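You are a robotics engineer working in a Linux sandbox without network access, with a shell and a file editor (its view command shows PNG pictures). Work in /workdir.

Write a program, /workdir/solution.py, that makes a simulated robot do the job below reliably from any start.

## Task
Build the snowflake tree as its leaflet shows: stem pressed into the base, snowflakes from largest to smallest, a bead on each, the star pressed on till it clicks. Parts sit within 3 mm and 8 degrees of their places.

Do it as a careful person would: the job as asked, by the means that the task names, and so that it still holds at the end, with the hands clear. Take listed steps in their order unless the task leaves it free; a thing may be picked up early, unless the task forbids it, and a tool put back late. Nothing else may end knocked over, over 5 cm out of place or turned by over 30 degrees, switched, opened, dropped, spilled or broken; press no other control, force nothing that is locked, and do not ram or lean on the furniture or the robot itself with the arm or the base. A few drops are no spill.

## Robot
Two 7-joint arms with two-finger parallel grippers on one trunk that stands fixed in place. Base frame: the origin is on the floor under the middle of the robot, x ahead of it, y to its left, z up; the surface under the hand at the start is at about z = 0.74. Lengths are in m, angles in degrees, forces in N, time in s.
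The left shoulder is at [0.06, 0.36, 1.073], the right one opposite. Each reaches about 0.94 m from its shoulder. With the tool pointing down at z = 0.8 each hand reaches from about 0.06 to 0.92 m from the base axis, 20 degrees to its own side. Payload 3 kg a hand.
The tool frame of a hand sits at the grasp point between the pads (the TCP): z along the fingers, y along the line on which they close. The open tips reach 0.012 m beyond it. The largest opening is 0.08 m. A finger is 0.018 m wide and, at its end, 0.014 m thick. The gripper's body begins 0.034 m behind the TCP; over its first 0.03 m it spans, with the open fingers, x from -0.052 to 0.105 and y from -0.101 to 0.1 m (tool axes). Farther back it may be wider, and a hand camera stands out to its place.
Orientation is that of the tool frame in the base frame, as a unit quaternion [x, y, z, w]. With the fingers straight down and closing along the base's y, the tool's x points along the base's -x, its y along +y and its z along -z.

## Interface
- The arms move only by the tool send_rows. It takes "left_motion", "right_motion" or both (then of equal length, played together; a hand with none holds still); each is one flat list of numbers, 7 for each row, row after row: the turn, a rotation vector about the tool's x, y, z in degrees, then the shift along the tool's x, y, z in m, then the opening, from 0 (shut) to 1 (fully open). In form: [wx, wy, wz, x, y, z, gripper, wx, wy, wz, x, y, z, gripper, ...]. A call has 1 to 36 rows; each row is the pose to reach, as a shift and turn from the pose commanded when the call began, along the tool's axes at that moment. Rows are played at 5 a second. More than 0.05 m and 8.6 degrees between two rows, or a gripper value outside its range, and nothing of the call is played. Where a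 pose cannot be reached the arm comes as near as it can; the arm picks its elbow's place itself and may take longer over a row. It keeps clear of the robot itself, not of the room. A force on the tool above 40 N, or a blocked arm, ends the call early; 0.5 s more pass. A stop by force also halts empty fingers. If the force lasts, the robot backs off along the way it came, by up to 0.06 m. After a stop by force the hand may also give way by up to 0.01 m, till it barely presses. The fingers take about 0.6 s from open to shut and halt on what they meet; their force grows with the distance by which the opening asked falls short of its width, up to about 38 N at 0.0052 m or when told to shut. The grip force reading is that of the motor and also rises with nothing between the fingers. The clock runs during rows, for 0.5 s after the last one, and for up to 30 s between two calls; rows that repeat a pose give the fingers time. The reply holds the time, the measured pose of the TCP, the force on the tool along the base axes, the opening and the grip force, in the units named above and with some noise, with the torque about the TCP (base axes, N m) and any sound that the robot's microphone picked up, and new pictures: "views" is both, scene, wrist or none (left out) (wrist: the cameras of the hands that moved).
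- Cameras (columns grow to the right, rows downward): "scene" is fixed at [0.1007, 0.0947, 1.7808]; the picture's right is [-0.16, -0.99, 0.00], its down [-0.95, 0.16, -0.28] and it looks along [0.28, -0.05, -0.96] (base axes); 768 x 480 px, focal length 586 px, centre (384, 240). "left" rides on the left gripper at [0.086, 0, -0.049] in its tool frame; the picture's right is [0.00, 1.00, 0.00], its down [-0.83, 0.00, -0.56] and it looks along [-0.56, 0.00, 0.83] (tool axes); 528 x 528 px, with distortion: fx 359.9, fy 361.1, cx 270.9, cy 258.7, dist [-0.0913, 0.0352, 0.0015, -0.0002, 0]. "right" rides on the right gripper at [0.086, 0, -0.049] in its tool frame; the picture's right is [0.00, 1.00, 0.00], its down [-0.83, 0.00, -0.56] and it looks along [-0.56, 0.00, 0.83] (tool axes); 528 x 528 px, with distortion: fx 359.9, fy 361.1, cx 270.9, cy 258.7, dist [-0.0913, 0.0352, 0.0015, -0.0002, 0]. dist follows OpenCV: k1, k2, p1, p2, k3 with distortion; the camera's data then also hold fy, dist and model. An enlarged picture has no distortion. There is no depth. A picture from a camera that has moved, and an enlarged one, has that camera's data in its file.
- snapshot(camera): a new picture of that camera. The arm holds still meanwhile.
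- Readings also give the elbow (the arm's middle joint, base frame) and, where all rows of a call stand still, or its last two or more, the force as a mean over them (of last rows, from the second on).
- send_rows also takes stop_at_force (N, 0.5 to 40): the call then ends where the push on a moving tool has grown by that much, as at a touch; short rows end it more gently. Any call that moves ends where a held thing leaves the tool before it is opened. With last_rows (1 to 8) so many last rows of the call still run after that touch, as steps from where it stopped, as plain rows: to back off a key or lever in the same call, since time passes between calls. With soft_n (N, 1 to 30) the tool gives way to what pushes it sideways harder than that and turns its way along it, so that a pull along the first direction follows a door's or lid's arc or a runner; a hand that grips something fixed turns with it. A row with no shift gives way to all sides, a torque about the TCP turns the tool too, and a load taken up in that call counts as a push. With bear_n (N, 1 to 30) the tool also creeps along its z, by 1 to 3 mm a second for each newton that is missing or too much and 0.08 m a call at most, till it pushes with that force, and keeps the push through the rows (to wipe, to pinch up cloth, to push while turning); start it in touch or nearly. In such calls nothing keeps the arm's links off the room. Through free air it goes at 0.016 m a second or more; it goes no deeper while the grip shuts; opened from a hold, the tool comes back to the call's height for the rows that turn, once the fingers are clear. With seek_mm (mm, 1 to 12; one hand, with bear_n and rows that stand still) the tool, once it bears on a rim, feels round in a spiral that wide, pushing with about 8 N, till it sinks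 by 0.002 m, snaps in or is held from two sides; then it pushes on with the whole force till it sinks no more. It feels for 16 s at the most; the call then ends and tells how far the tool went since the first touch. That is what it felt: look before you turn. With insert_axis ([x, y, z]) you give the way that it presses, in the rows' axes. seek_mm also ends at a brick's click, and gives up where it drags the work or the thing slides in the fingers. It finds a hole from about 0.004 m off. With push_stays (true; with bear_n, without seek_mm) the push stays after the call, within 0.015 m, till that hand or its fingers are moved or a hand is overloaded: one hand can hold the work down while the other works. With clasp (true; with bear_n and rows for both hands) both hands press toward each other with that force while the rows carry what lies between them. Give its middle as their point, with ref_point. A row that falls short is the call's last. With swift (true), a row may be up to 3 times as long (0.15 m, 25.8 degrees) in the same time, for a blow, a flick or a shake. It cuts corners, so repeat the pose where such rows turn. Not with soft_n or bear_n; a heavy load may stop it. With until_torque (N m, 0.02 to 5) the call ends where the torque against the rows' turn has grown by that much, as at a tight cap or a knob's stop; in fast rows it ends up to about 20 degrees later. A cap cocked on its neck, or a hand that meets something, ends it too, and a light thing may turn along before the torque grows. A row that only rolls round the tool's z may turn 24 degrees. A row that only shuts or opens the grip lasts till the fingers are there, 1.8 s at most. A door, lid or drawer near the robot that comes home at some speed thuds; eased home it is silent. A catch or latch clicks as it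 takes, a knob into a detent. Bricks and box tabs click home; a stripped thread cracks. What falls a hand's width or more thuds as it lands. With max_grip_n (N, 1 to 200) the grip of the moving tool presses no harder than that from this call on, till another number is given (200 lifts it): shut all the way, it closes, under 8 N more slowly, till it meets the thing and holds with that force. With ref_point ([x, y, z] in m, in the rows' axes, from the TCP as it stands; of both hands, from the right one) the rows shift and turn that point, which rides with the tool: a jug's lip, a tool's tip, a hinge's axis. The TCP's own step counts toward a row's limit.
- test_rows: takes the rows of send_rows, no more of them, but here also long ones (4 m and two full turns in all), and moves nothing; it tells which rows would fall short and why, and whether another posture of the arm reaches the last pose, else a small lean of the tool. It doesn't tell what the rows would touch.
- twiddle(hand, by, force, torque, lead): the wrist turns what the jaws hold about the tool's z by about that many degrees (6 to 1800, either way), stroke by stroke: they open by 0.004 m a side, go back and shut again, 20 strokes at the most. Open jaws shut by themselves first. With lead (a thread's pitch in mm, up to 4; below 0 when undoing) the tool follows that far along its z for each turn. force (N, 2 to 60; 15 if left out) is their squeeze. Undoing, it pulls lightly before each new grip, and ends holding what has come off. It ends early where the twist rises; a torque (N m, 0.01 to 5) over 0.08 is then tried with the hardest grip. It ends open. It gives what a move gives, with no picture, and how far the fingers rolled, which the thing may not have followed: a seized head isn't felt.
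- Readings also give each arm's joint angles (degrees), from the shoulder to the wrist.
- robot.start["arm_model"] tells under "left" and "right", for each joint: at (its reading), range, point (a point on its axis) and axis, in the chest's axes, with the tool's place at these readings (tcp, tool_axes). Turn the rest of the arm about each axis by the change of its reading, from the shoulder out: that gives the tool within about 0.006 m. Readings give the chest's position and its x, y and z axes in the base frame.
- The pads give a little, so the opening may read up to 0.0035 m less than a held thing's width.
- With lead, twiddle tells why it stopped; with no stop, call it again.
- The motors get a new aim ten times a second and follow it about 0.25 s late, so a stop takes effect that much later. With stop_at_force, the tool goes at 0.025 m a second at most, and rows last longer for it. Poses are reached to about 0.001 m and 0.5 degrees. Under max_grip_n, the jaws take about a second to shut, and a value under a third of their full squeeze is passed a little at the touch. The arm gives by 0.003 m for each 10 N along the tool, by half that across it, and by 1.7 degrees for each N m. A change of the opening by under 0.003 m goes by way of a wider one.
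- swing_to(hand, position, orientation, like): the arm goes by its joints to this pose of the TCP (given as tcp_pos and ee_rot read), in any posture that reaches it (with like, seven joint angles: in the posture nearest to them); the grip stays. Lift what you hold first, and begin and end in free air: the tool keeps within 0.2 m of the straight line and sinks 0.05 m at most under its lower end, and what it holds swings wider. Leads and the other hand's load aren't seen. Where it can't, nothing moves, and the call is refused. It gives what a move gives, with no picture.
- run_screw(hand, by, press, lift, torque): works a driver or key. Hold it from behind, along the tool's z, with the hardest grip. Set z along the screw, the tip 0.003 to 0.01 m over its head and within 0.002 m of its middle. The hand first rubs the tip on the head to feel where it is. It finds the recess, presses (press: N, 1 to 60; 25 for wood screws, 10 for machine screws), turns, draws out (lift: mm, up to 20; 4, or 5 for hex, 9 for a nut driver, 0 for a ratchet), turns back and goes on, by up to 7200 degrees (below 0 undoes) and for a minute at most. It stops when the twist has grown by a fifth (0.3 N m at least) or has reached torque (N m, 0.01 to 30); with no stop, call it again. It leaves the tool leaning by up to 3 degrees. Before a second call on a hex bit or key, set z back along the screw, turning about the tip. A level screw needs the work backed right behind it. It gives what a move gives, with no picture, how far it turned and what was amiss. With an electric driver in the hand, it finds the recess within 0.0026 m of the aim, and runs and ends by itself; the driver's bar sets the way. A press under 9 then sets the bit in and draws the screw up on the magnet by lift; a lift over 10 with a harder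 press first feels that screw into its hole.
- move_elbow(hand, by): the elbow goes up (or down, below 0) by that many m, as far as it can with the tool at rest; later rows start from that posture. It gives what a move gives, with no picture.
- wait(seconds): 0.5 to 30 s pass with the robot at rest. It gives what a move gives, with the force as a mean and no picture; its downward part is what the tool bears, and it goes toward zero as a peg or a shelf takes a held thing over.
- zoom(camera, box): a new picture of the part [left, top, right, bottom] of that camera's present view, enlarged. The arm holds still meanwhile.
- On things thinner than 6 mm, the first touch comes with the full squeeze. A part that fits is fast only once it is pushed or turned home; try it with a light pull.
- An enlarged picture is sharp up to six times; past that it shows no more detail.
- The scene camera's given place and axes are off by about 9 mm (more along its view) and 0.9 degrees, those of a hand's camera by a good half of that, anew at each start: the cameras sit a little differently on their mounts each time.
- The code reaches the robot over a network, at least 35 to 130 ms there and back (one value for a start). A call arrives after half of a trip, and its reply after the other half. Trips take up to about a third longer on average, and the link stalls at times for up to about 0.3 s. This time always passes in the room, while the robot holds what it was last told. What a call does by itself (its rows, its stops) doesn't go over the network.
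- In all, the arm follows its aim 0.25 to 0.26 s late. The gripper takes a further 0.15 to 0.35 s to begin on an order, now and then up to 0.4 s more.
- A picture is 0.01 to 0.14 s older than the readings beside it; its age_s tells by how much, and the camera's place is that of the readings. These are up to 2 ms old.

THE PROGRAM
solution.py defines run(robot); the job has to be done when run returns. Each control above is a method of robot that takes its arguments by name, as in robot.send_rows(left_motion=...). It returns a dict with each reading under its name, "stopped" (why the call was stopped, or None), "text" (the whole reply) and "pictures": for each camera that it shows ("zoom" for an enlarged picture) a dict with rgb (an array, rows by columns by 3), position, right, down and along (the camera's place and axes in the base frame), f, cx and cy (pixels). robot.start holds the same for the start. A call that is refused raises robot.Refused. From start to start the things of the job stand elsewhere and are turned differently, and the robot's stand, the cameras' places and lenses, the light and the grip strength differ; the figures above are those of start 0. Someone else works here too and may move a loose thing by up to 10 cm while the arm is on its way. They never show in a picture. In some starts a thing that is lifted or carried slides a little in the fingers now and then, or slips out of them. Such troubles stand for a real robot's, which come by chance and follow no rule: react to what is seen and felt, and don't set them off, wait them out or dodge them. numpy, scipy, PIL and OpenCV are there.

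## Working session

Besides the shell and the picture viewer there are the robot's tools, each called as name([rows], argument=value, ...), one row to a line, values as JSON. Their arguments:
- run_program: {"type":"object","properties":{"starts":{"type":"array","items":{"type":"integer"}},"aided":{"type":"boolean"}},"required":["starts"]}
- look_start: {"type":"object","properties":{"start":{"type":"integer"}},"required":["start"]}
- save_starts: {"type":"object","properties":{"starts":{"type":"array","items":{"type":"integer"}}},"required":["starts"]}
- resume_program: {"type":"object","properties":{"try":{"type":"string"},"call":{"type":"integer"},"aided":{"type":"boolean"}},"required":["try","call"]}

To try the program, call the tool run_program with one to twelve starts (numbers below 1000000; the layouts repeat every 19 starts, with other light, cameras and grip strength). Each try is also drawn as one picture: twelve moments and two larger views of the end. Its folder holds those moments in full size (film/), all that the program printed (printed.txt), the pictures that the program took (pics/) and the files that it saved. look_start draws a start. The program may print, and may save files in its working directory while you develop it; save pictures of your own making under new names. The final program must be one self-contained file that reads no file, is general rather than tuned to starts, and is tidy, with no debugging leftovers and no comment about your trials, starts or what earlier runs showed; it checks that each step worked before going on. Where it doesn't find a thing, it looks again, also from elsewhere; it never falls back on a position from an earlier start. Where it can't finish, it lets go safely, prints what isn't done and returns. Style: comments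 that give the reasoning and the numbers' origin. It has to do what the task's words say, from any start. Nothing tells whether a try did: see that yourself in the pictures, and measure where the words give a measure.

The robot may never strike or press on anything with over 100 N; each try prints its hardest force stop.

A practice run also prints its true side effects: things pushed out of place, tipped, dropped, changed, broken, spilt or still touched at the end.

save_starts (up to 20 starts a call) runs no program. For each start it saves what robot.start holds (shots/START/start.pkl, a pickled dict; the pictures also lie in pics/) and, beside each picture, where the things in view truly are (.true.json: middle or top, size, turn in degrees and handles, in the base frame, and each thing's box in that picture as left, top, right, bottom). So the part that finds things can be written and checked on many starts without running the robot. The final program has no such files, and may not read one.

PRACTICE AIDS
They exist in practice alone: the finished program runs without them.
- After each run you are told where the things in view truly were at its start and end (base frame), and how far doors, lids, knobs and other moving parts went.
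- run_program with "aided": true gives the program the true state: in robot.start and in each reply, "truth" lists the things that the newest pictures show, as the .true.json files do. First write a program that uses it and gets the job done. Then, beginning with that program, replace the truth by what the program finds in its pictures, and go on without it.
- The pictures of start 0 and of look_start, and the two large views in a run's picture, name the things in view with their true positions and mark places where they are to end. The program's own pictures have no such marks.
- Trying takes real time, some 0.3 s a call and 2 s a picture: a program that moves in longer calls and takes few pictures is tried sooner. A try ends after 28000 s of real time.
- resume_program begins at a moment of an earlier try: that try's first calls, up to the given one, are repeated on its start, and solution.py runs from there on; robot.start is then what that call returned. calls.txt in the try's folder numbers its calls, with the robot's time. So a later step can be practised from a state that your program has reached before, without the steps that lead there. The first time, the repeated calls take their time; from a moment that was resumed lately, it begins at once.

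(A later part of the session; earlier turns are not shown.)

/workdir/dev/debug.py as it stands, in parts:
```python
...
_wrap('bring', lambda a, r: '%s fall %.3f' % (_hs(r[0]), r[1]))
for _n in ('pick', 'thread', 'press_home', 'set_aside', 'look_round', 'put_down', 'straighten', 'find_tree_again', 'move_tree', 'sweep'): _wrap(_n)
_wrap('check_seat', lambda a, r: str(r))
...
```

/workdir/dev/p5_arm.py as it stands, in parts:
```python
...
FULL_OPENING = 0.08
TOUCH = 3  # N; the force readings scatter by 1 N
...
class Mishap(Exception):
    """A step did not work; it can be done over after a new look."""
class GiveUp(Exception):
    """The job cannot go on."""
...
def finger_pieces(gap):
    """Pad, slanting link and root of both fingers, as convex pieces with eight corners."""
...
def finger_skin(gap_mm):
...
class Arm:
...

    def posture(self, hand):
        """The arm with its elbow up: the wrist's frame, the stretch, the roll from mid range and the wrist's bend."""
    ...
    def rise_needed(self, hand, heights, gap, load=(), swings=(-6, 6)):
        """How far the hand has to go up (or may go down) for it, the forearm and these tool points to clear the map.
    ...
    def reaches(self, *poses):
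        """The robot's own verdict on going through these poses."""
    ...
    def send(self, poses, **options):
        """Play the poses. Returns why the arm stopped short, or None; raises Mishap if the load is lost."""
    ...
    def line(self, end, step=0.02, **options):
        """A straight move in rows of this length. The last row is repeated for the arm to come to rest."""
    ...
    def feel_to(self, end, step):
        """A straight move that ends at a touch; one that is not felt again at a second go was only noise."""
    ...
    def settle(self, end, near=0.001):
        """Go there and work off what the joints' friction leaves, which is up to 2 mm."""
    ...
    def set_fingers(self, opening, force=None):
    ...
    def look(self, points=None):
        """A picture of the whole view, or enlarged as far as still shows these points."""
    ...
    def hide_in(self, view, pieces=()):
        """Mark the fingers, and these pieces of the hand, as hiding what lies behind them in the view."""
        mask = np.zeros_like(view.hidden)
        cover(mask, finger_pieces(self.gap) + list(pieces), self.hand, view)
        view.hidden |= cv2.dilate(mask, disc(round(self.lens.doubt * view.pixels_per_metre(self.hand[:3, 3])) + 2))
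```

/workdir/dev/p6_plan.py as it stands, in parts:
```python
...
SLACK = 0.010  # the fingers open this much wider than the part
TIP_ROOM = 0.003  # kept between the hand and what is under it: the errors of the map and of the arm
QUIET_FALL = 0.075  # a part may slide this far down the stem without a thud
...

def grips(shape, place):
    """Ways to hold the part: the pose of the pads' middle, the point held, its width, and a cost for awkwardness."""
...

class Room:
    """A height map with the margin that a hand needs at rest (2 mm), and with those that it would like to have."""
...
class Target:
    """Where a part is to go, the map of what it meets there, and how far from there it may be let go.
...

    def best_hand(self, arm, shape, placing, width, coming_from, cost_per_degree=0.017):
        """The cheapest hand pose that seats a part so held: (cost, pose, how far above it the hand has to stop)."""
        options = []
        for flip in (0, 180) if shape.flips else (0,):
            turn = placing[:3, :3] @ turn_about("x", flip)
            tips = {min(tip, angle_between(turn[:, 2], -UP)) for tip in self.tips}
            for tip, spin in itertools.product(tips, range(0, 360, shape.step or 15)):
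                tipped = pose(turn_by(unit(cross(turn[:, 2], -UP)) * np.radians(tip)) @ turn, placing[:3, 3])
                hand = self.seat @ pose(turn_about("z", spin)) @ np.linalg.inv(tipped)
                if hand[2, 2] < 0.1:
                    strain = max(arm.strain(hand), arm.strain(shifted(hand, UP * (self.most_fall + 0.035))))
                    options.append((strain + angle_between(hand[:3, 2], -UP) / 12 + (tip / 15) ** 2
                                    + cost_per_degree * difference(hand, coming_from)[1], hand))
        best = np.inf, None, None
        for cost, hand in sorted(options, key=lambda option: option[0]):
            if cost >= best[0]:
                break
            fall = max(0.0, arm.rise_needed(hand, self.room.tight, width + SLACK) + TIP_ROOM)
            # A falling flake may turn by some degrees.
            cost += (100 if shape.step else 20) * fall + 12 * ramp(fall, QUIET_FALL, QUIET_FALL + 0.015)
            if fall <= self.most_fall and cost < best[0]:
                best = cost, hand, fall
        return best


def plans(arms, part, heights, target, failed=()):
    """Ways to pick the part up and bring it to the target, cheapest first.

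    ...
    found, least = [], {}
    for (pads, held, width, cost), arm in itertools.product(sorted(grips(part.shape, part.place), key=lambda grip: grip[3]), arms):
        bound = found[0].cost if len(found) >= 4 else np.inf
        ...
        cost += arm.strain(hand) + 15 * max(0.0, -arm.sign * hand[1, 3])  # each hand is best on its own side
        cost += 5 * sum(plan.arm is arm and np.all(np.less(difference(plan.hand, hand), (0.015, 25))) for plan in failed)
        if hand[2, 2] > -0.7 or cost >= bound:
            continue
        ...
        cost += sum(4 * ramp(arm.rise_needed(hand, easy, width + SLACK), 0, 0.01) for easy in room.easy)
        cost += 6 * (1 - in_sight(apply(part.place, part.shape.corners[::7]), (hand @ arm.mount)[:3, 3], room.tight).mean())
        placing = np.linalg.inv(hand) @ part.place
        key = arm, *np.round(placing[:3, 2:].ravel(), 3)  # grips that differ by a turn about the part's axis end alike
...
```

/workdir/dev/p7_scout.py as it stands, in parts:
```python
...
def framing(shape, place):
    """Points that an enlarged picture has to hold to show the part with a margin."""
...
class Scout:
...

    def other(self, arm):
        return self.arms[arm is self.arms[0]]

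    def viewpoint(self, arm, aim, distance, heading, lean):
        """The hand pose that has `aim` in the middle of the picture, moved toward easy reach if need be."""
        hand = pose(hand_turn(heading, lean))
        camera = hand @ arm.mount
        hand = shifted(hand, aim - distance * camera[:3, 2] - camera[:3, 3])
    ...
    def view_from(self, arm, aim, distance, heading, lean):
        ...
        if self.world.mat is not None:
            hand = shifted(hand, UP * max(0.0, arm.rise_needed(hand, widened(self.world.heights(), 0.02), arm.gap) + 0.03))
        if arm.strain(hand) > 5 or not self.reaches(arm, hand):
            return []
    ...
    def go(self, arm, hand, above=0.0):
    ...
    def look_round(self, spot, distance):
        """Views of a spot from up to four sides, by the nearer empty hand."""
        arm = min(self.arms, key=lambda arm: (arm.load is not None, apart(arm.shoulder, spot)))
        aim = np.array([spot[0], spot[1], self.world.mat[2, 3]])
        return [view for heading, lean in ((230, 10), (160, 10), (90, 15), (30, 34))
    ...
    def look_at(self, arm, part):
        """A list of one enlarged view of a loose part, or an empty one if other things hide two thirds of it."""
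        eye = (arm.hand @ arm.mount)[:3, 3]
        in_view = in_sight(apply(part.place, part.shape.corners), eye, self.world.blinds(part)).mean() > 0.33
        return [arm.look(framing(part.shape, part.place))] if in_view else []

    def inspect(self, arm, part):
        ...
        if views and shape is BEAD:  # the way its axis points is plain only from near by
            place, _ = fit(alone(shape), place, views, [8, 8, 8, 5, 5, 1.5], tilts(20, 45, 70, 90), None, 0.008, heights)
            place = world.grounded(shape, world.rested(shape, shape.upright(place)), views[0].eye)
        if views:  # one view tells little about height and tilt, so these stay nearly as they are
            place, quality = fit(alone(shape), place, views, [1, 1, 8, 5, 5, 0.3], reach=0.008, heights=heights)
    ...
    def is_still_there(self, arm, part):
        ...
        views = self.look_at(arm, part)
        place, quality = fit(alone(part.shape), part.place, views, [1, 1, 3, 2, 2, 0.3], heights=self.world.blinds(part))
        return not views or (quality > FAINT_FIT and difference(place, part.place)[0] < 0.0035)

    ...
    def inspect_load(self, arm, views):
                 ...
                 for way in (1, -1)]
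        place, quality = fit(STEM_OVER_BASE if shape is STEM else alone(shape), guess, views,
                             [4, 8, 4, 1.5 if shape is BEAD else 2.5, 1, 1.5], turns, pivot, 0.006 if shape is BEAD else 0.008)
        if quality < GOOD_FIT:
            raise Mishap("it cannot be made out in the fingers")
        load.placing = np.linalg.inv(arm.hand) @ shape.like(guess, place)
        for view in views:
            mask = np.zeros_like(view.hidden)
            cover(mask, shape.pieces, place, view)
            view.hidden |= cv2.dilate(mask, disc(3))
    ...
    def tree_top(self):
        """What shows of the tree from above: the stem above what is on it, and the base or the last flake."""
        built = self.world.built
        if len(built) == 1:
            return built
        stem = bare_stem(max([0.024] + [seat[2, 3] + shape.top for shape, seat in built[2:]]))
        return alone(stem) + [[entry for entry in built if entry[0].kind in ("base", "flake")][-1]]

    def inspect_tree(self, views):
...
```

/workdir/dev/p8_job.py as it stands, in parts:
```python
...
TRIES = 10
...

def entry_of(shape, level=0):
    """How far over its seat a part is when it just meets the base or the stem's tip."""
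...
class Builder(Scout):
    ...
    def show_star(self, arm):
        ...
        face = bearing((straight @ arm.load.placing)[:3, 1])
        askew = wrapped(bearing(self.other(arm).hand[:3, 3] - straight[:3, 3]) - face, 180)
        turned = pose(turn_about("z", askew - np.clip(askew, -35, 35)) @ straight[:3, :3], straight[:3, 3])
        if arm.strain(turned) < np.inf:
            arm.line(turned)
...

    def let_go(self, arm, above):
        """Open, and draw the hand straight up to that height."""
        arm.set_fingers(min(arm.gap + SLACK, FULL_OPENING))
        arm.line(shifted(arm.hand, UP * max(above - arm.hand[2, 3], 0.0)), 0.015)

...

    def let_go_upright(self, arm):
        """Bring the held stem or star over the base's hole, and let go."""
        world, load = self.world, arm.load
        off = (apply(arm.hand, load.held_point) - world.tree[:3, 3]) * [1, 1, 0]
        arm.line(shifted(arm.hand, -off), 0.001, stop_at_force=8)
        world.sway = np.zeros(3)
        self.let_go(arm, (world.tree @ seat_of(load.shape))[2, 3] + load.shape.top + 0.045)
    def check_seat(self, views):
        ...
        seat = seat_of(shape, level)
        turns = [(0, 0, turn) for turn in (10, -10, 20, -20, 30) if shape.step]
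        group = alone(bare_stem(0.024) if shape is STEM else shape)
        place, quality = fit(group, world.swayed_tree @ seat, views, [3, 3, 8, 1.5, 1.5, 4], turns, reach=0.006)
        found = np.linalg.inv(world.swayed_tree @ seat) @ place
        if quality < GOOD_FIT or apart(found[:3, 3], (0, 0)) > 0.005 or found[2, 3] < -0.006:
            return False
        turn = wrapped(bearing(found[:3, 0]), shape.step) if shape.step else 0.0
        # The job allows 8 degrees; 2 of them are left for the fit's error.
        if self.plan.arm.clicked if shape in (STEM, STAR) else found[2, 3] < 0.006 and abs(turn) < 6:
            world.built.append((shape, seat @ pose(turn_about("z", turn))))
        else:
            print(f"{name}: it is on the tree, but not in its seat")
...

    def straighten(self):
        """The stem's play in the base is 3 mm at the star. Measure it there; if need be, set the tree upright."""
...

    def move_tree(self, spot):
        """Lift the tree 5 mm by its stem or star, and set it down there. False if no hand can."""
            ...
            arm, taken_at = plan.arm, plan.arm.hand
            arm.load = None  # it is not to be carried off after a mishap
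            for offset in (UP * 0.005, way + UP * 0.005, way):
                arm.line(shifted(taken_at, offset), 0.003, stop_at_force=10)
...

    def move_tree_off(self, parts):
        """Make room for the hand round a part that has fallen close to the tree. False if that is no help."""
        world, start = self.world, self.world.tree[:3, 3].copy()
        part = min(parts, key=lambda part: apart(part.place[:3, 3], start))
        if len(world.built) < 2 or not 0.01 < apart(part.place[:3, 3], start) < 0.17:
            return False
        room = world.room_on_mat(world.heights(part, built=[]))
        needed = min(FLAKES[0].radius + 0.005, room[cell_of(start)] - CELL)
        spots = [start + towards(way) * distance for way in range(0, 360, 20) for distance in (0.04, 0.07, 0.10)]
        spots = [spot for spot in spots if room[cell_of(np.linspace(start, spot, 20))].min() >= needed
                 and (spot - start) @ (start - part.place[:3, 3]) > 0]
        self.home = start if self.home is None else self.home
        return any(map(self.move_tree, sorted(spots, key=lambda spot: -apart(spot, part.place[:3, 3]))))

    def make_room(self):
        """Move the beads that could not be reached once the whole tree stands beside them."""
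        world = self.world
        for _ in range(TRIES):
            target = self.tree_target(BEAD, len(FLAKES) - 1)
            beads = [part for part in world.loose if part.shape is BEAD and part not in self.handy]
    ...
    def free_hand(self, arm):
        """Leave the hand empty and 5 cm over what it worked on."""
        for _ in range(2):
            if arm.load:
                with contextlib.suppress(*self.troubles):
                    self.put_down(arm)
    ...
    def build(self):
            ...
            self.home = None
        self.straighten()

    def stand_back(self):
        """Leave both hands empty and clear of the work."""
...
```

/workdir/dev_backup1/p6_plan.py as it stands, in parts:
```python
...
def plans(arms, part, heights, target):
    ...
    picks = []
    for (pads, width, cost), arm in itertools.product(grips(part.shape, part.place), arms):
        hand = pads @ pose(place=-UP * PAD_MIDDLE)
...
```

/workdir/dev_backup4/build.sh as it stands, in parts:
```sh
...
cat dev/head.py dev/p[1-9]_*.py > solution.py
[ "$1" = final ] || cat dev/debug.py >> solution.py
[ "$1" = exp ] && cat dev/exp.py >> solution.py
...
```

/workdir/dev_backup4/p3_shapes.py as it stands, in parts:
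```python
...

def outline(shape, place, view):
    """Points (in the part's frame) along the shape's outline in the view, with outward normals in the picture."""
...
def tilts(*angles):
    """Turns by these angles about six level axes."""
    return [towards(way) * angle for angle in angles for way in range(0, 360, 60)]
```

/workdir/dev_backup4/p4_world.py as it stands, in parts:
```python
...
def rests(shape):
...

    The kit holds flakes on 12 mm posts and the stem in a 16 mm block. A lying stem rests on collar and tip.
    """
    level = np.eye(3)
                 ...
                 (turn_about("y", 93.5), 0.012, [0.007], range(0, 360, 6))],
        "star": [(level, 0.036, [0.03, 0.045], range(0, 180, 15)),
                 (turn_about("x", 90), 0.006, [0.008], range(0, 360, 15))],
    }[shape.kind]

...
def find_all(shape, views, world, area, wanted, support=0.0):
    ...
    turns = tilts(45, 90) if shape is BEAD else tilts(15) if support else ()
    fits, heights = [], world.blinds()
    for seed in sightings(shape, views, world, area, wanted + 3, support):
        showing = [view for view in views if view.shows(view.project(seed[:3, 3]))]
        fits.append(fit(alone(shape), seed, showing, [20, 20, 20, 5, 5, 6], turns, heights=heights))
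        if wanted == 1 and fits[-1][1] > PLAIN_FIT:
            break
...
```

```bash
cd /workdir; cat > dev/t31.py <<'EOF'
import pickle,glob,sys,numpy as np,re
for run in sys.argv[1:]:
    last={}; out=[]
    for f in sorted(glob.glob(run+'/d*.pkl')):
        d=pickle.load(open(f,'rb')); T=d['truth']
        base=[t for t in T if 'base' in t['name']]
        if not base: continue
        b=np.array(base[0]['centre'])
        for t in T:
            if 'snowflake' in t['name'] and 'leaflet' not in t['name'] and np.hypot(*(np.array(t['centre'])-b)[:2])<.005:
                k=round((.114-max(t['size']))/.01)
                if abs(t['centre'][2]-.8-.019*k)>.002: continue
                y=(t['yaw']+(30 if 'green' in t['name'] else 0)+30)%60-30
                if k not in last: out.append('%s:f%d=%.1f'%(f[-7:-4],k+1,y)); last[k]=y
                elif abs(y-last[k])>1.5: out.append('%s:f%d->%.1f!'%(f[-7:-4],k+1,y)); last[k]=y
    print(run[5:],*out)
EOF
python dev/t31.py runs/018* runs/019* runs/021*; grep -n "FAULT\|MISHAP" runs/021_start23/log.txt | cut -c1-120
```

```text
018_start0
018_start10
018_start14
018_start4
018_start7
018_start9 065:f1=0.0 065:f2=1.0 065:f3=0.0 069:f4=0.0 088:f5=0.0 106:f6=0.0 123:f7=-1.0
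019_start20 035:f1=0.0 039:f2=0.0 056:f3=0.0 073:f4=0.0 090:f5=0.0 107:f6=0.0 127:f7=0.0
019_start21 016:f1=0.0 033:f2=-3.0 050:f3=0.0 067:f4=0.0 084:f5=0.0 102:f6=-1.0 120:f7=0.0
019_start25
019_start26
019_start28
019_start31 016:f1=1.0 033:f2=0.0 050:f3=0.0 067:f4=0.0
021_start23
021_start30 027:f1=4.0 035:f2=0.0 052:f3=0.0 075:f4=1.0 092:f5=0.0 109:f6=0.0 127:f7=0.0
021_start34
021_start36
021_start37
021_start47
54:[72 147s] FAULT drop at [0.6396 0.0214 0.9656]
56:[75 152s] MISHAP in bring it slipped out of the fingers
57:[75 152s] MISHAP in press_home it slipped out of the fingers
105:[144 281s] FAULT drop at [0.6572 0.2212 0.8348]
107:[147 287s] MISHAP in bring it slipped out of the fingers
108:[147 287s] MISHAP in thread it slipped out of the fingers
219:[313 580s] FAULT drop at [0.6398 0.0222 0.9836]
221:[316 586s] MISHAP in bring it slipped out of the fingers
222:[316 586s] MISHAP in thread it slipped out of the fingers
323:[451 862s] FAULT drop at [ 0.5879 -0.0091  0.9288]
325:[454 868s] MISHAP in bring it slipped out of the fingers
326:[454 868s] MISHAP in thread it slipped out of the fingers
399:[555 1040s] FAULT drop at [0.6019 0.0927 0.9347]
401:[558 1045s] MISHAP in bring it slipped out of the fingers
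402:[558 1045s] MISHAP in thread it slipped out of the fingers
457:[633 1171s] FAULT drop at [0.6407 0.0216 1.0012]
460:[638 1176s] MISHAP in bring it cannot be made out in the fingers
461:[638 1176s] MISHAP in press_home it cannot be made out in the fingers
508:[744 1342s] MISHAP in press_home it does not click home
```

```bash
cd /workdir; for r in runs/019* runs/021*; do echo $r $(ls $r | grep -c pkl) $(ls $r | grep -c jpg) $(ls $r/pics | wc -l); done; ls runs/021_start23 | head -8; grep "check_seat flake\|FAULT" runs/021_start23/log.txt | cut -c1-150; df -h /workdir | tail -1
```

```text
runs/019_start20 145 153 258
runs/019_start21 139 148 244
runs/019_start25 138 146 240
runs/019_start26 144 155 254
runs/019_start28 9 11 44
runs/019_start31 80 83 150
runs/021_start23 187 229 416
runs/021_start30 157 176 298
runs/021_start34 152 164 296
runs/021_start36 201 253 444
runs/021_start37 5 8 46
runs/021_start47 167 183 336
calls.txt
d001.pkl
d002.pkl
d003.pkl
d004.pkl
d005.pkl
d006.pkl
d007.pkl
[72 147s] FAULT drop at [0.6396 0.0214 0.9656]
[144 281s] FAULT drop at [0.6572 0.2212 0.8348]
[186 352s]   fit022 check_seat flake q 0.93 d [-0.3 -0.5  0.8] 0.8 deg tilt 0.4 ERR [-0.3  0.7 -0. ] yaw 0.1 truetilt 0
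[242 455s]   fit040 check_seat flake q 0.70 d [-0.7 -0.8  0.7] 0.4 deg tilt 0.4 ERR [-1.   0.7 -0.1] yaw -0.1 truetilt 0
[295 546s]   fit058 check_seat flake q 0.68 d [0.4 0.3 0.6] 3.2 deg tilt 0.8 ERR [-0.1  1.2 -0.2] yaw -0.1 truetilt 0
[313 580s] FAULT drop at [0.6398 0.0222 0.9836]
[388 737s]   fit079 check_seat flake q 0.71 d [ 0.7 -0.3  0.4] 0.7 deg tilt 0.3 ERR [-0.7 -0.3 -0.4] yaw 0.0 truetilt 0
[433 813s]   fit096 check_seat flake q 0.72 d [-0.9  0.4  0.6] 0.9 deg tilt 1.1 ERR [-1.2  1.  -0.2] yaw 0.3 truetilt 0
[451 862s] FAULT drop at [ 0.5879 -0.0091  0.9288]
[521 980s]   fit118 check_seat flake q 0.81 d [ 0.3  0.6 -0.1] 3.2 deg tilt 0.5 ERR [-0.2  0.5  0.1] yaw 0.2 truetilt 0
[555 1040s] FAULT drop at [0.6019 0.0927 0.9347]
[573 1069s]   fit131 check_seat flake q 0.04 d [-0.4  0.4 -1. ] 5.2 deg tilt 2.5 ERR [  37.9 -111.5  158.2] yaw -18.5 truetilt 0
[596 1107s]   fit138 check_seat flake q 0.86 d [-0.4 -1.  -0.2] 1.1 deg tilt 0.5 ERR [-0.2  1.1  0. ] yaw 0.0 truetilt 0
[633 1171s] FAULT drop at [0.6407 0.0216 1.0012]
/dev/vda        252G  4.5G   77G   6% /
```

```bash
cd /workdir; python - <<'EOF'
import pickle
d=pickle.load(open('runs/021_start23/d096.pkl','rb'))
for t in d['truth']: print({k:v for k,v in t.items() if k in('name','centre','yaw','size')})
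EOF
```

```text
{'name': 'huge green snowflake', 'centre': [0.64, 0.02, 0.8], 'size': [0.114, 0.099, 0.004], 'yaw': -90.0}
{'name': 'red wooden bead', 'centre': [0.641, 0.02, 0.828], 'size': [0.021, 0.021, 0.015], 'yaw': 54.0}
{'name': 'large white snowflake', 'centre': [0.64, 0.02, 0.819], 'size': [0.104, 0.09, 0.004], 'yaw': -60.0}
{'name': 'red wooden bead', 'centre': [0.452, 0.142, 0.759], 'size': [0.021, 0.021, 0.015], 'yaw': 161.0}
{'name': 'large green snowflake', 'centre': [0.64, 0.019, 0.838], 'size': [0.094, 0.081, 0.004], 'yaw': -22.0}
{'name': 'red wooden bead', 'centre': [0.64, 0.02, 0.81], 'size': [0.021, 0.021, 0.015], 'yaw': 80.0}
{'name': 'medium white snowflake', 'centre': [0.641, 0.02, 0.857], 'size': [0.084, 0.073, 0.004], 'yaw': 0.0}
{'name': 'red wooden bead', 'centre': [0.641, 0.02, 0.847], 'size': [0.021, 0.021, 0.015], 'yaw': 125.0}
{'name': 'medium green snowflake', 'centre': [0.641, 0.02, 0.876], 'size': [0.074, 0.064, 0.004], 'yaw': -30.0}
{'name': 'red wooden bead', 'centre': [0.641, 0.02, 0.866], 'size': [0.021, 0.021, 0.015], 'yaw': 134.0}
{'name': 'small white snowflake', 'centre': [0.705, -0.125, 0.766], 'size': [0.064, 0.055, 0.004], 'yaw': 25.0}
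{'name': 'red wooden bead', 'centre': [0.479, -0.081, 0.762], 'size': [0.021, 0.021, 0.015], 'yaw': 163.0}
{'name': 'small green snowflake', 'centre': [0.59, 0.17, 0.766], 'size': [0.054, 0.047, 0.004], 'yaw': 48.0}
{'name': 'red wooden bead', 'centre': [0.457, -0.083, 0.759], 'size': [0.021, 0.021, 0.015], 'yaw': 140.0}
{'name': 'tree stem', 'centre': [0.641, 0.02, 0.852], 'size': [0.024, 0.024, 0.185], 'yaw': -81.0}
{'name': 'gold star topper', 'centre': [0.485, -0.175, 0.783], 'size': [0.049, 0.013, 0.062], 'yaw': -90.0}
{'name': 'red wooden bead', 'centre': [0.486, 0.102, 0.759], 'size': [0.021, 0.021, 0.015], 'yaw': 135.0}
{'name': 'red wooden bead', 'centre': [0.514, -0.097, 0.759], 'size': [0.021, 0.021, 0.015], 'yaw': 127.0}
{'name': 'red wooden bead', 'centre': [0.541, -0.051, 0.759], 'size': [0.021, 0.021, 0.015], 'yaw': 28.0}
{'name': 'red wooden bead', 'centre': [0.722, 0.043, 0.759], 'size': [0.021, 0.021, 0.015], 'yaw': 55.0}
{'name': 'red wooden bead', 'centre': [0.592, -0.079, 0.759], 'size': [0.021, 0.021, 0.015], 'yaw': 82.0}
```

```bash
cd /workdir; sed -i "s/base=\[t for t in T if 'base' in t\['name'\]\]/base=[t for t in T if 'stem' in t['name'] and abs(t['centre'][2]-.852)<.002]/" dev/t31.py; python dev/t31.py runs/018* runs/019* runs/021*
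```

```text
018_start0 016:f1=14.0 024:f1->0.0! 041:f2=14.0 052:f2->0.0! 069:f3=1.0 087:f4=14.0 095:f4->0.0! 112:f5=0.0 129:f6=0.0 146:f7=14.0 154:f7->0.0!
018_start10
018_start14 019:f1=2.0 038:f2=0.0 055:f3=0.0 076:f4=0.0 093:f5=0.0 111:f6=0.0
018_start4
018_start7 016:f1=0.0 033:f2=0.0 050:f3=0.0 067:f4=0.0 085:f5=0.0
018_start9 017:f1=0.0 035:f2=1.0 052:f3=0.0 069:f4=0.0 088:f5=0.0 106:f6=0.0 123:f7=-1.0
019_start20 021:f1=0.0 039:f2=0.0 056:f3=0.0 073:f4=0.0 090:f5=0.0 107:f6=0.0 127:f7=0.0
019_start21 016:f1=0.0 033:f2=-3.0 050:f3=0.0 067:f4=0.0 084:f5=0.0 102:f6=-1.0 120:f7=0.0
019_start25 017:f1=0.0 034:f2=0.0 051:f3=0.0 069:f4=0.0 086:f5=0.0 103:f6=-3.0 120:f7=1.0
019_start26 016:f1=2.0 034:f2=0.0 052:f3=0.0 070:f4=0.0 091:f5=0.0 109:f6=0.0 126:f7=0.0
019_start28
019_start31 016:f1=1.0 033:f2=0.0 050:f3=0.0 067:f4=0.0
021_start23 022:f1=0.0 040:f2=0.0 058:f3=3.0 063:f3->8.0! 079:f4=0.0 096:f5=0.0 118:f6=3.0 138:f7=0.0 152:f6->5.0! 159:f7->2.0! 163:f5->2.0! 171:f4->2.0! 178:f1->2.0! 178:f2->2.0! 178:f3->10.0!
021_start30 016:f1=4.0 035:f2=0.0 052:f3=0.0 075:f4=1.0 092:f5=0.0 109:f6=0.0 127:f7=0.0 151:f4->3.0!
021_start34 016:f1=0.0 046:f2=3.0 063:f3=-2.0 080:f4=0.0 093:f5=3.0 108:f6=8.0 115:f6->0.0! 132:f7=0.0
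021_start36 025:f1=0.0 029:f1->9.0! 056:f2=1.0 073:f3=0.0 096:f4=0.0 118:f5=0.0 135:f6=0.0 152:f7=0.0 167:f1->13.0! 167:f2->4.0! 167:f3->3.0! 167:f4->3.0! 167:f5->2.0! 167:f6->2.0!
021_start37
021_start47 035:f1=0.0 057:f2=0.0 074:f3=0.0 095:f4=0.0 098:f1->2.0! 117:f5=0.0 134:f6=0.0 152:f7=0.0 165:f7->10.0! 167:f1->4.0! 167:f2->4.0! 167:f3->2.0! 167:f4->3.0! 167:f5->2.0! 167:f6->3.0! 167:f7->12.0!
```

```bash
cd /workdir; python - <<'EOF'
exec(open('dev/ed.py').read())
# --- grips
between('p6_plan.py','def grips(shape, place):','class Room:','''def star_grips(place):
    """By its faces, or less firmly by its two side points, from any direction round the line between the pads."""
    holds = (0, 0.0, 0.012, 0), (90, 0.008, 0.0495, 5)  # heading, height over its middle, width and cost
    for (heading, along, width, cost), way, lean in itertools.product(holds, (0, 180), range(-180, 180, 10)):
        pads = place @ pose(hand_turn(heading + way, lean), UP * along)
        yield pads, pads[:3, 3], width, cost + angle_between(pads[:3, 2], -UP) / 12


def round_grips(shape, place):
    """Grips on a bead or the stem, with the line between the pads level."""
    axis = place[:3, 2]
    # Where along its axis it is held, and a cost.
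    if shape is BEAD:
        holds = [(0.0, 0)]
    elif axis[2] > 0.97:  # the tip stays 16 mm short of the palm, but a full tree leaves only its last 13 mm free
        holds = [(0.149, 0), (0.163, 15)]
    else:  # a lying stem is clear of the mat nearer its collar
        holds = [(0.09, 0), (0.065, 1), (0.115, 2), (0.04, 3), (0.14, 4)]
    width = 0.021 if shape is BEAD else 0.007
    headings = [bearing(axis), bearing(axis) + 180, *(range(0, 360, 15) if shape is BEAD or axis[2] > 0.97 else ())]
    # Off the pads' middle, the fingers fit beside the mat's edge or the leaflet's foot.
    leans, asides = (0, 8, -8, 12, -12, 17, -17, 30, -30, 40), (0, -3, 3, -5, 5)
    for (along, cost), heading, lean, aside in itertools.product(holds, headings, leans, asides):
        held = apply(place, UP * along)
        # The pads should close across the axis. A bead is round up to 45 degrees off that; beyond, it turns
        # till its flat ends meet the pads, which is good only for setting it aside.
        askew = abs(towards(heading + 90) @ axis)
        cost += 12 * askew + 20 * ramp(askew, 0.55, 0.7) + abs(lean) / 12 + aside ** 2 / 6
        yield pose(hand_turn(heading, lean), held + towards(heading) * aside / 1000), held, width, cost


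def grips(shape, place):
    """Ways to hold the part, handiest first: the pose of the pads' middle, the point held, its width, and a cost."""
    ways = star_grips(place) if shape is STAR else (flake_grips if shape.kind == "flake" else round_grips)(shape, place)
    return sorted(ways, key=lambda way: way[3])


''')
between('p6_plan.py','    def best_hand(','def plans(','''    def best_hand(self, arm, shape, placing, width, coming_from, cost_per_degree=0.017):
        """The cheapest hand pose that seats a part so held: (cost, pose, how far above it the hand has to stop)."""
        options = []
        for flip, spin in itertools.product((0, 180) if shape.flips else (0,), range(0, 360, shape.step or 15)):
            exact = self.seat[:3, :3] @ turn_about("z", spin) @ turn_about("x", flip) @ placing[:3, :3].T
            lean = angle_between(exact[:, 2], -UP)
            for tip in {min(tip, lean) for tip in self.tips}:
                if lean - tip < 96:
                    turn = turn_by(unit(cross(exact[:, 2], -UP)) * np.radians(tip)) @ exact
                    hand = pose(turn, self.seat[:3, 3] - turn @ placing[:3, 3])
                    strain = max(arm.strain(hand), arm.strain(shifted(hand, UP * (self.most_fall + 0.035))))
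                    options.append((strain + (lean - tip) / 12 + (tip / 15) ** 2
                                    + cost_per_degree * difference(hand, coming_from)[1], hand))
        load = [apply(placing, shape.corners)] if any(self.tips) else []  # tipped, it reaches below its seat
        best = np.inf, None, None
        for cost, hand in sorted(options, key=lambda option: option[0]):
            if cost >= best[0]:
                break
            fall = max(0.0, arm.rise_needed(hand, self.room.tight, width + SLACK, load) + TIP_ROOM)
            # A falling flake may turn by some degrees.
            cost += (100 if shape.step else 20) * fall + 12 * ramp(fall, QUIET_FALL, QUIET_FALL + 0.015)
            if fall <= self.most_fall and cost < best[0]:
                best = cost, hand, fall
        return best


''')
edit('p6_plan.py',('itertools.product(sorted(grips(part.shape, part.place), key=lambda grip: grip[3]), arms)','itertools.product(grips(part.shape, part.place), arms)'),
('''        cost += 5 * sum(plan.arm is arm and np.all(np.less(difference(plan.hand, hand), (0.015, 25))) for plan in failed)
''','''        cost += 5 * sum(np.all(np.less(difference(old.hand, hand), (0.015, 25))) for old in failed if old.arm is arm)
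'''),
('''        cost += 6 * (1 - in_sight(apply(part.place, part.shape.corners[::7]), (hand @ arm.mount)[:3, 3], room.tight).mean())
''','''        cost += 6 * np.mean(~in_sight(apply(part.place, part.shape.corners[::7]), arm.eye_at(hand), room.tight))
'''))
edit('p5_arm.py',('''    def posture(self, hand):''','''    def eye_at(self, hand):
        return apply(hand, self.mount[:3, 3])

    def posture(self, hand):'''))
edit('p7_scout.py',('''        eye = (arm.hand @ arm.mount)[:3, 3]
        in_view = in_sight(apply(part.place, part.shape.corners), eye, self.world.blinds(part)).mean() > 0.33
        return [arm.look(framing(part.shape, part.place))] if in_view else []
''','''        in_view = in_sight(apply(part.place, part.shape.corners), arm.eye_at(arm.hand), self.world.blinds(part))
        return [arm.look(framing(part.shape, part.place))] if in_view.mean() > 0.33 else []
'''))
# --- the star's five points
edit('p4_world.py',('''        fits.append(fit(alone(shape), seed, showing, [20, 20, 20, 5, 5, 6], turns, heights=heights))
''','''        fits.append(fit(alone(shape), seed, showing, doubt, turns, heights=heights))
        if shape is STAR:  # only the socket tells which of its points is the top
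            fits[-1] = max((fit(alone(STAR), fits[-1][0] @ pose(turn_about("y", turn)), showing, doubt, heights=heights)
                            for turn in range(0, 360, 72)), key=lambda entry: entry[1])
'''),
('''    fits, heights = [], world.blinds()
''','''    fits, doubt, heights = [], [20, 20, 20, 5, 5, 6], world.blinds()
'''),
('''    The kit holds flakes on 12 mm posts and the stem in a 16 mm block. A lying stem rests on collar and tip.
''','''    The kit holds flakes on 12 mm posts and the stem in a 16 mm block. A lying stem rests on collar and tip,
    and a fallen star may stand on two points. The last way is the flattest.
'''),
('''        "star": [(level, 0.036, [0.03, 0.045], range(0, 180, 15)),
''','''        "star": [(level, 0.036, [0.03, 0.045], range(0, 180, 15)),
                 (turn_about("y", 72), 0.021, [0.015, 0.03], range(0, 360, 15)),
'''))
# --- hiding
edit('p3_shapes.py',('''def outline(shape, place, view):''','''def hide(pieces, place, view, margin=3):
    """Mark what lies behind these pieces, or within so many pixels of them, as hidden in the view."""
    mask = np.zeros_like(view.hidden)
    cover(mask, pieces, place, view)
    view.hidden |= cv2.dilate(mask, disc(margin))


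def outline(shape, place, view):'''))
edit('p5_arm.py',('''        mask = np.zeros_like(view.hidden)
        cover(mask, finger_pieces(self.gap) + list(pieces), self.hand, view)
        view.hidden |= cv2.dilate(mask, disc(round(self.lens.doubt * view.pixels_per_metre(self.hand[:3, 3])) + 2))
''','''        margin = round(self.lens.doubt * view.pixels_per_metre(self.hand[:3, 3])) + 2
        hide(finger_pieces(self.gap) + list(pieces), self.hand, view, margin)
'''))
edit('p7_scout.py',('''            mask = np.zeros_like(view.hidden)
            cover(mask, shape.pieces, place, view)
            view.hidden |= cv2.dilate(mask, disc(3))
''','''            hide(shape.pieces, place, view)
'''))
EOF
cat > dev/t32.py <<'EOF'
# the fork against the finished tree, in 3D
exec(open('/workdir/dev/t19.py').read())
from scipy.spatial import cKDTree, ConvexHull
B,W=world_of(0); arm=B.arms[0]
def solid(shape,seat):
    out=[]
    for p in shape.pieces:
        h=ConvexHull(p)
        for s in h.simplices:
            a=p[s]; n=int(max(np.linalg.norm(a-np.roll(a,1,0),axis=1))/.001)+2
            u=np.array([(i,j,n-i-j) for i in range(n+1) for j in range(n+1-i)])/n; out.append(u@a)
    return apply(seat,np.vstack(out))
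parts=FINISHED_TREE+[(STAR,seat_of(STAR))]
for k in range(7):
    shape=FLAKES[k]; idx=2+2*k
    T=cKDTree(np.vstack([solid(*e) for i,e in enumerate(parts) if i!=idx])); res=[]
    for err in (0,15,30):
        place=seat_of(shape,k)@pose(turn_about('z',err)); own=cKDTree(solid(shape,place)); d=[];db=[]
        for tip in range(0,180,60):
            fork=pose(hand_turn(tip,-45),towards(tip)*(.66*shape.radius+.003))@pose(place=[.009,0,-.012])
            F=apply(place@fork,finger_skin(round(290*shape.radius+6))); Bd=apply(place@fork,arm.body)
            d.append(T.query(F)[0].min()); db.append(T.query(Bd)[0].min())
        res.append('fing %.1f body %.1f own %.1f low %.0f'%(min(d)*1e3,min(db)*1e3,own.query(F)[0].min()*1e3,(Bd[:,2].min()+.022)*1e3))
    print(k,res)
EOF
python dev/t32.py
```

```text
0 ['fing 8.1 body 12.5 own 3.2 low 13', 'fing 5.5 body 14.0 own 3.2 low 13', 'fing 10.6 body 13.5 own 3.2 low 13']
1 ['fing 4.8 body 14.2 own 3.1 low 32', 'fing 4.3 body 15.4 own 3.1 low 32', 'fing 5.7 body 14.7 own 3.1 low 32']
2 ['fing 4.9 body 15.9 own 3.2 low 51', 'fing 4.3 body 16.6 own 3.2 low 51', 'fing 6.2 body 15.7 own 3.2 low 51']
3 ['fing 5.1 body 19.7 own 2.9 low 70', 'fing 4.3 body 17.6 own 2.9 low 70', 'fing 6.4 body 16.9 own 2.9 low 70']
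4 ['fing 5.8 body 20.6 own 3.2 low 89', 'fing 4.3 body 19.8 own 3.2 low 89', 'fing 6.9 body 20.3 own 3.2 low 89']
5 ['fing 6.4 body 12.7 own 2.9 low 108', 'fing 4.5 body 11.9 own 2.9 low 108', 'fing 7.2 body 12.2 own 2.9 low 108']
6 ['fing 7.3 body 10.2 own 3.2 low 127', 'fing 5.2 body 9.9 own 3.2 low 127', 'fing 7.7 body 10.9 own 3.2 low 127']
```

```bash
cd /workdir; python - <<'EOF'
exec(open('dev/ed.py').read())
edit('p7_scout.py',
('''    def other(self, arm):
        return self.arms[arm is self.arms[0]]
''','''    def other(self, arm):
        return self.arms[arm is self.arms[0]]

    def nearer(self, spot):
        """The nearer arm, unless only the other has an empty hand."""
        return min(self.arms, key=lambda arm: (arm.load is not None, apart(arm.shoulder, spot)))
'''),
('''        """Views of a spot from up to four sides, by the nearer empty hand."""
        arm = min(self.arms, key=lambda arm: (arm.load is not None, apart(arm.shoulder, spot)))
''','''        """Views of a spot from up to four sides."""
        arm = self.nearer(spot)
'''),
('''            hand = shifted(hand, UP * max(0.0, arm.rise_needed(hand, widened(self.world.heights(), 0.02), arm.gap) + 0.03))
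''','''            room = widened(self.world.heights(), 0.02)
            hand = shifted(hand, UP * max(0.0, arm.rise_needed(hand, room, arm.gap) + 0.03))
'''),
('''        """What shows of the tree from above: the stem above what is on it, and the base or the last flake."""
        built = self.world.built
        if len(built) == 1:
            return built
        stem = bare_stem(max([0.024] + [seat[2, 3] + shape.top for shape, seat in built[2:]]))
        return alone(stem) + [[entry for entry in built if entry[0].kind in ("base", "flake")][-1]]
''','''        """What shows of the tree from above: the star or the stem's free end, and the last flake or the base."""
        built = self.world.built
        widest = [entry for entry in built if entry[0].kind in ("base", "flake")][-1]
        if len(built) == 1 or built[-1][0] is STAR:
            return [widest] if len(built) == 1 else [built[-1], widest]
        return alone(bare_stem(max([0.024] + [seat[2, 3] + shape.top for shape, seat in built[2:]]))) + [widest]
'''),
('''        place, quality = fit(STEM_OVER_BASE if shape is STEM else alone(shape), guess, views,
                             [4, 8, 4, 1.5 if shape is BEAD else 2.5, 1, 1.5], turns, pivot, 0.006 if shape is BEAD else 0.008)
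''','''        along_pads, reach = (1.5, 0.006) if shape is BEAD else (2.5, 0.008)
        place, quality = fit(STEM_OVER_BASE if shape is STEM else alone(shape), guess, views,
                             [4, 8, 4, along_pads, 1, 1.5], turns, pivot, reach)
'''),
('''        place, quality = fit(alone(part.shape), part.place, views, [1, 1, 3, 2, 2, 0.3], heights=self.world.blinds(part))
''','''        heights = self.world.blinds(part)
        place, quality = fit(alone(part.shape), part.place, views, [1, 1, 3, 2, 2, 0.3], heights=heights)
'''),
('''            place, _ = fit(alone(shape), place, views, [8, 8, 8, 5, 5, 1.5], tilts(20, 45, 70, 90), None, 0.008, heights)
''','''            place, _ = fit(alone(shape), place, views, [8, 8, 8, 5, 5, 1.5], tilts(20, 45, 70, 90),
                           reach=0.008, heights=heights)
'''))
open('dev/p7_scout.py','w').write(open('dev/p7_scout.py').read()) if False else None
s=open('dev/p7_scout.py').read().rstrip('\n')+'''

    def inspect_finished(self):
        """Measure how the finished tree leans and how star and flakes are turned; each hides some of the next."""
        world = self.world
        arm, ahead = self.nearer(world.tree[:3, 3]), bearing(world.tree[:3, 0])
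        # From above the lean shows best, and from 45 degrees the lower flakes.
        views = [view for height, distance, heading, lean in ((0.19, 0.22, 180, 15), (0.09, 0.28, 205, -11))
                 for view in self.view_from(arm, apply(world.tree, UP * height), distance,
                                            ahead + heading * arm.sign, lean)]
        views.append(self.watch(arm, np.vstack([framing(shape, world.tree @ seat) for shape, seat in world.built[2:]])))
        for index, (shape, seat) in reversed(list(enumerate(world.built))[2:]):
            place = world.swayed_tree @ seat
            if shape.step:
                place, quality = fit(alone(shape), place, views, [1, 1, 8, *[3 if shape is STAR else 1.5] * 2, 1.5],
                                     spins(10, 20, 30))
                if quality < (GOOD_FIT if shape is STAR else FAINT_FIT):
                    raise Mishap(f"a {shape.kind} is not seen on the finished tree")
                world.built[index] = shape, pose(turn_about("z", bearing(place[:3, 0]) - ahead), seat[:3, 3])
            if shape is STAR:
                world.sway = (place - world.tree)[:3, 3] * [1, 1, 0] * STEM.top / seat[2, 3]
            hide(shape.pieces, place, views, 1)


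'''
open('dev/p7_scout.py','w').write(s)
edit('p7_scout.py',('''        for view in views:
            hide(shape.pieces, place, view)
''','''        hide(shape.pieces, place, views)
'''))
edit('p5_arm.py',('self.hand, view, margin)','self.hand, [view], margin)'))
edit('p3_shapes.py',('''def hide(pieces, place, view, margin=3):
    """Mark what lies behind these pieces, or within so many pixels of them, as hidden in the view."""
    mask = np.zeros_like(view.hidden)
    cover(mask, pieces, place, view)
    view.hidden |= cv2.dilate(mask, disc(margin))
''','''def hide(pieces, place, views, margin=3):
    """Mark what lies behind these pieces, or within so many pixels of them, as hidden in the views."""
    for view in views:
        mask = np.zeros_like(view.hidden)
        cover(mask, pieces, place, view)
        view.hidden |= cv2.dilate(mask, disc(margin))
'''),
('''    return [towards(way) * angle for angle in angles for way in range(0, 360, 60)]
''','''    return [towards(way) * angle for angle in angles for way in range(0, 360, 60)]


def spins(*angles):
    """Turns by these angles about the upright, either way."""
    return [UP * angle * way for angle in angles for way in (1, -1)]
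'''))

edit('p8_job.py',
('''def entry_of(shape, level=0):''','''def askew(shape, seat):
    """How far a flake or the star is turned from the way that the leaflet shows."""
    return wrapped(bearing(seat[:3, 0]) - bearing(seat_of(shape)[:3, 0]), shape.step) if shape.step else 0.0


def entry_of(shape, level=0):'''),
('''        askew = wrapped(bearing(self.other(arm).hand[:3, 3] - straight[:3, 3]) - face, 180)
        turned = pose(turn_about("z", askew - np.clip(askew, -35, 35)) @ straight[:3, :3], straight[:3, 3])
''','''        away = wrapped(bearing(self.other(arm).hand[:3, 3] - straight[:3, 3]) - face, 180)
        turned = pose(turn_about("z", away - np.clip(away, -35, 35)) @ straight[:3, :3], straight[:3, 3])
'''),
('''        turns = [(0, 0, turn) for turn in (10, -10, 20, -20, 30) if shape.step]
        group = alone(bare_stem(0.024) if shape is STEM else shape)
        place, quality = fit(group, world.swayed_tree @ seat, views, [3, 3, 8, 1.5, 1.5, 4], turns, reach=0.006)
''','''        place, quality = fit(alone(bare_stem(0.024) if shape is STEM else shape), world.swayed_tree @ seat, views,
                             [3, 3, 8, 1.5, 1.5, 4], spins(10, 20, 30) if shape.step else (), reach=0.006)
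'''),
('''        turn = wrapped(bearing(found[:3, 0]), shape.step) if shape.step else 0.0
        # The job allows 8 degrees; 2 of them are left for the fit's error.
        if self.plan.arm.clicked if shape in (STEM, STAR) else found[2, 3] < 0.006 and abs(turn) < 6:
            world.built.append((shape, seat @ pose(turn_about("z", turn))))
''','''        if self.plan.arm.clicked if shape in (STEM, STAR) else found[2, 3] < 0.006:
            world.built.append((shape, seat @ pose(turn_about("z", bearing(found[:3, 0]) if shape.step else 0))))
'''),
('''    def let_go_upright(self, arm):
        """Bring the held stem or star over the base's hole, and let go."""
        world, load = self.world, arm.load
        off = (apply(arm.hand, load.held_point) - world.tree[:3, 3]) * [1, 1, 0]
        arm.line(shifted(arm.hand, -off), 0.001, stop_at_force=8)
''','''    def let_go_upright(self, arm, turn=0.0):
        """Bring the held stem or star over the base's hole, turn it by so much, and let go."""
        world, load = self.world, arm.load
        held = apply(arm.hand, load.held_point)
        upright = pose(turn_about("z", turn), [*world.tree[:2, 3], held[2]]) @ shifted(arm.hand, -held)
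        arm.line(upright, 0.001, stop_at_force=8)
'''))
between('p8_job.py','    def straighten(self):','    def move_tree(self, spot):','''    # ---- the finishing touches

    def straighten(self):
        """Take the tree by its star and stand it upright, with the star facing as the leaflet shows."""
        seat = self.world.built[-1][1]
        plan = self.choose([Part("tree", STAR, self.world.swayed_tree @ seat)], self.tree_target(STAR))
        if plan and self.grip(plan):
            plan.arm.load.fixed = True
            self.let_go_upright(plan.arm, -askew(STAR, seat))

    def turn_flake(self, shape, seat):
        """Take a tip of a flake on the tree between the fingers, as in a fork, and lead it round to its place."""
        place, room = self.world.swayed_tree @ seat, widened(self.world.heights(built=alone(BASE)), 0.01)
        width = 0.29 * shape.radius  # of the diamond, which begins at 0.66 of the radius
        # Leaning by 45 degrees, with their leading corner level with the flake, the fingers pass the flakes
        # above and below it with 4 mm to spare.
        forks = [pose(hand_turn(tip, -45), towards(tip) * (0.66 * shape.radius + 0.003)) @ pose(place=[0.009, 0, -0.012])
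                 for tip in range(0, 360, 60)]
        back = pose(place=-UP * 0.05)
        for arm, fork in sorted(itertools.product(self.arms, forks), key=lambda way: way[0].strain(place @ way[1])):
            arc = [place @ pose(turn_about("z", turn)) @ fork for turn in np.linspace(0, -askew(shape, seat), 12)]
            if all(arm.strain(hand) < 5 and arm.rise_needed(hand, room, 0.03) < 0 for hand in arc) \\
                    and self.reaches(arm, arc[0] @ back, arc[0], arc[-1]):
                self.go(arm, arc[0] @ back)
                arm.set_fingers(width + 0.007)
                arm.settle(arc[0] @ pose(place=-UP * 0.025))
                if not arm.feel_to(arc[0], 0.002):
                    arm.settle(arc[0])
                    arm.set_fingers(width + 0.001)  # squeezing the diamond's wedge would push the tree away
                    arm.send(arc + arc[-1:], stop_at_force=TOUCH + 2)
                    arm.set_fingers(width + 0.007)
                arm.line(arm.hand @ back, 0.005)
                return
        raise GiveUp("no hand gets at a flake that has been knocked round")

    def true_up(self):
        """One round of checking the finished tree and setting it right. True if nothing was amiss.

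        The job allows 3 mm and 8 degrees, of which a third is left for the errors of measuring. The stem's
        play in the base alone is 3 mm at the star, and a part that falls on the tree may turn a flake.
        """
        world = self.world
        try:
            self.inspect_finished()
        except Mishap:
            self.find_tree_again()
            return False
        turned = [(shape, seat) for shape, seat in world.built if abs(askew(shape, seat)) > 5.3]
        if np.linalg.norm(world.sway) > 0.0016 or turned and turned[-1][0] is STAR:
            self.straighten()
        elif turned:
            self.turn_flake(*turned[0])  # those above it may turn along, so the lowest comes first
        else:
            return True
        return False

    # ---- moving parts about, and setting mishaps right

    def free_seat(self, shape, side):
        """A place on the mat with room for the part and the fingers, before the tree and toward that side of it.

        The part lies flat there, a star with its top toward the robot.
        """
        world = self.world
        turn, lift = rests(shape)[-1][:2]
        room = world.room_on_mat(world.heights() + within(world.tree[:3, 3], 0.1))
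        handy = world.tree[:2, 3] + [-0.11, 0.1 * np.sign(side[1] - world.tree[1, 3])]
        costs = np.linalg.norm(CELL_PLACES - handy, axis=-1) + 20 * np.maximum(shape.radius + 0.025 - room, 0)
        return pose(turn_about("z", -90) @ turn, [*CELL_PLACES.reshape(-1, 2)[np.argmin(costs)], world.mat[2, 3] + lift])

    def aside_target(self, part):
        """A bead that is tipped by less than 44 degrees drops onto its flat end, and a tipped star onto its face."""
        tips, most_fall = {"bead": ((0, 20, 35, 90), 0.008), "star": ((0, 30, 60), 0.04)}.get(part.shape.kind, ((0,), 0.008))
        return Target(self.free_seat(part.shape, part.place[:3, 3]), self.world.heights(), most_fall, tips)

    def set_aside(self, parts):
        """Move one of these parts, which no hand can bring to the tree, to where that is easier. False if none can be."""
        target = self.aside_target(parts[0])
        plan = None if parts[0].shape is STEM else self.choose(parts, target)  # a stem is no easier elsewhere
        if plan and self.pick(plan):
            hand, fall = self.bring(plan.arm, lambda: target, target.most_fall, at_tree=False)
            plan.arm.feel_to(shifted(hand, UP * max(fall - TIP_ROOM, 0.0005)), 0.0012)
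            self.let_go(plan.arm, plan.arm.hand[2, 3] + 0.05, plan.part.shape.radius)
            self.find_again(plan.part, plan.arm)
        return plan is not None

''')
between('p8_job.py','    def move_tree_off(self, parts):','    def make_room(self):','''    def move_tree_off(self, parts):
        """Make room for the hand or forearm at a part that has fallen close to the tree. False if that is no help."""
        world, start = self.world, self.world.tree[:3, 3].copy()
        part = min(parts, key=lambda part: apart(part.place[:3, 3], start))
        if len(world.built) < 2 or apart(part.place[:3, 3], start) < 0.01:
            return False
        room = world.room_on_mat(world.heights(part, built=[]))
        needed = min(FLAKES[0].radius + 0.005, room[cell_of(start)] - CELL)
        ways = [towards(way) * distance for distance in (0.06, 0.11) for way in range(0, 360, 30)]
        for way in sorted(ways, key=lambda way: -apart(start + way, part.place[:3, 3])):
            moved = [(shape, shifted(seat, way @ world.tree[:3, :3])) for shape, seat in world.built]
            if (room[cell_of(np.linspace(start, start + way, 20))].min() >= needed
                    and plans(self.arms, part, world.heights(part, moved), self.aside_target(part))):
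                self.home = start if self.home is None else self.home
                if self.move_tree(start + way):
                    return True
        return False

''')
edit('p8_job.py',
('''            arm.load = None  # it is not to be carried off after a mishap
''','''            arm.load.fixed = True
'''),
('''            plan.arm.load.fixed = True
''',''),
('''            arm.load.fixed = True
''',''),
('''        for _ in range(2):
            if arm.load:
''','''        for _ in range(2):
            if arm.load and self.plan.part.name != "tree":
'''),
('''        self.straighten()

    def stand_back''','''        for _ in range(2 * TRIES):
            with self.mending():
                if self.true_up():
                    return
        raise GiveUp("the finished tree could not be set true")

    def stand_back'''),
('''    def let_go(self, arm, above):
        """Open, and draw the hand straight up to that height."""
        arm.set_fingers(min(arm.gap + SLACK, FULL_OPENING))
''','''    def let_go(self, arm, above):
        """Open, and draw the hand straight up to that height."""
        arm.set_fingers(min(arm.gap + SLACK, FULL_OPENING))
'''),
('plan.arm.hand[2, 3] + 0.05, plan.part.shape.radius)','plan.arm.hand[2, 3] + 0.05)'))
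edit('debug.py',("'straighten', 'find_tree_again'","'straighten', 'turn_flake', 'find_tree_again'"))
EOF
grep -n "def free_hand" -A12 dev/p8_job.py; grep -n "def stand_back" -A10 dev/p8_job.py; awk 'length>120{print FILENAME": "FNR": "length}' dev/p*.py dev/head.py
```

```text
421:    def free_hand(self, arm):
422-        """Leave the hand empty and 5 cm over what it worked on."""
423-        for _ in range(2):
424-            if arm.load and self.plan.part.name != "tree":
425-                with contextlib.suppress(*self.troubles):
426-                    self.put_down(arm)
427-                    break
428-        self.let_go(arm, arm.hand[2, 3] + 0.05)
429-
430-    @contextlib.contextmanager
431-    def mending(self):
432-        """After a mishap in the block, free the hand and find the part again."""
433-        self.plan = None
481:    def stand_back(self):
482-        """Leave both hands empty and clear of the work."""
483-        for arm in sorted(self.arms, key=lambda arm: arm in self.parked):
484-            with contextlib.suppress(*self.troubles):
485-                if arm.load:
486-                    self.free_hand(arm)
487-                self.park(arm)
488-
489-
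490-def run(robot):
491-    builder = Builder(robot)
dev/p8_job.py: 295: 121
dev/p8_job.py: 347: 121
dev/p8_job.py: 351: 125
dev/p8_job.py: 355: 122
dev/p8_job.py: 405: 121
```

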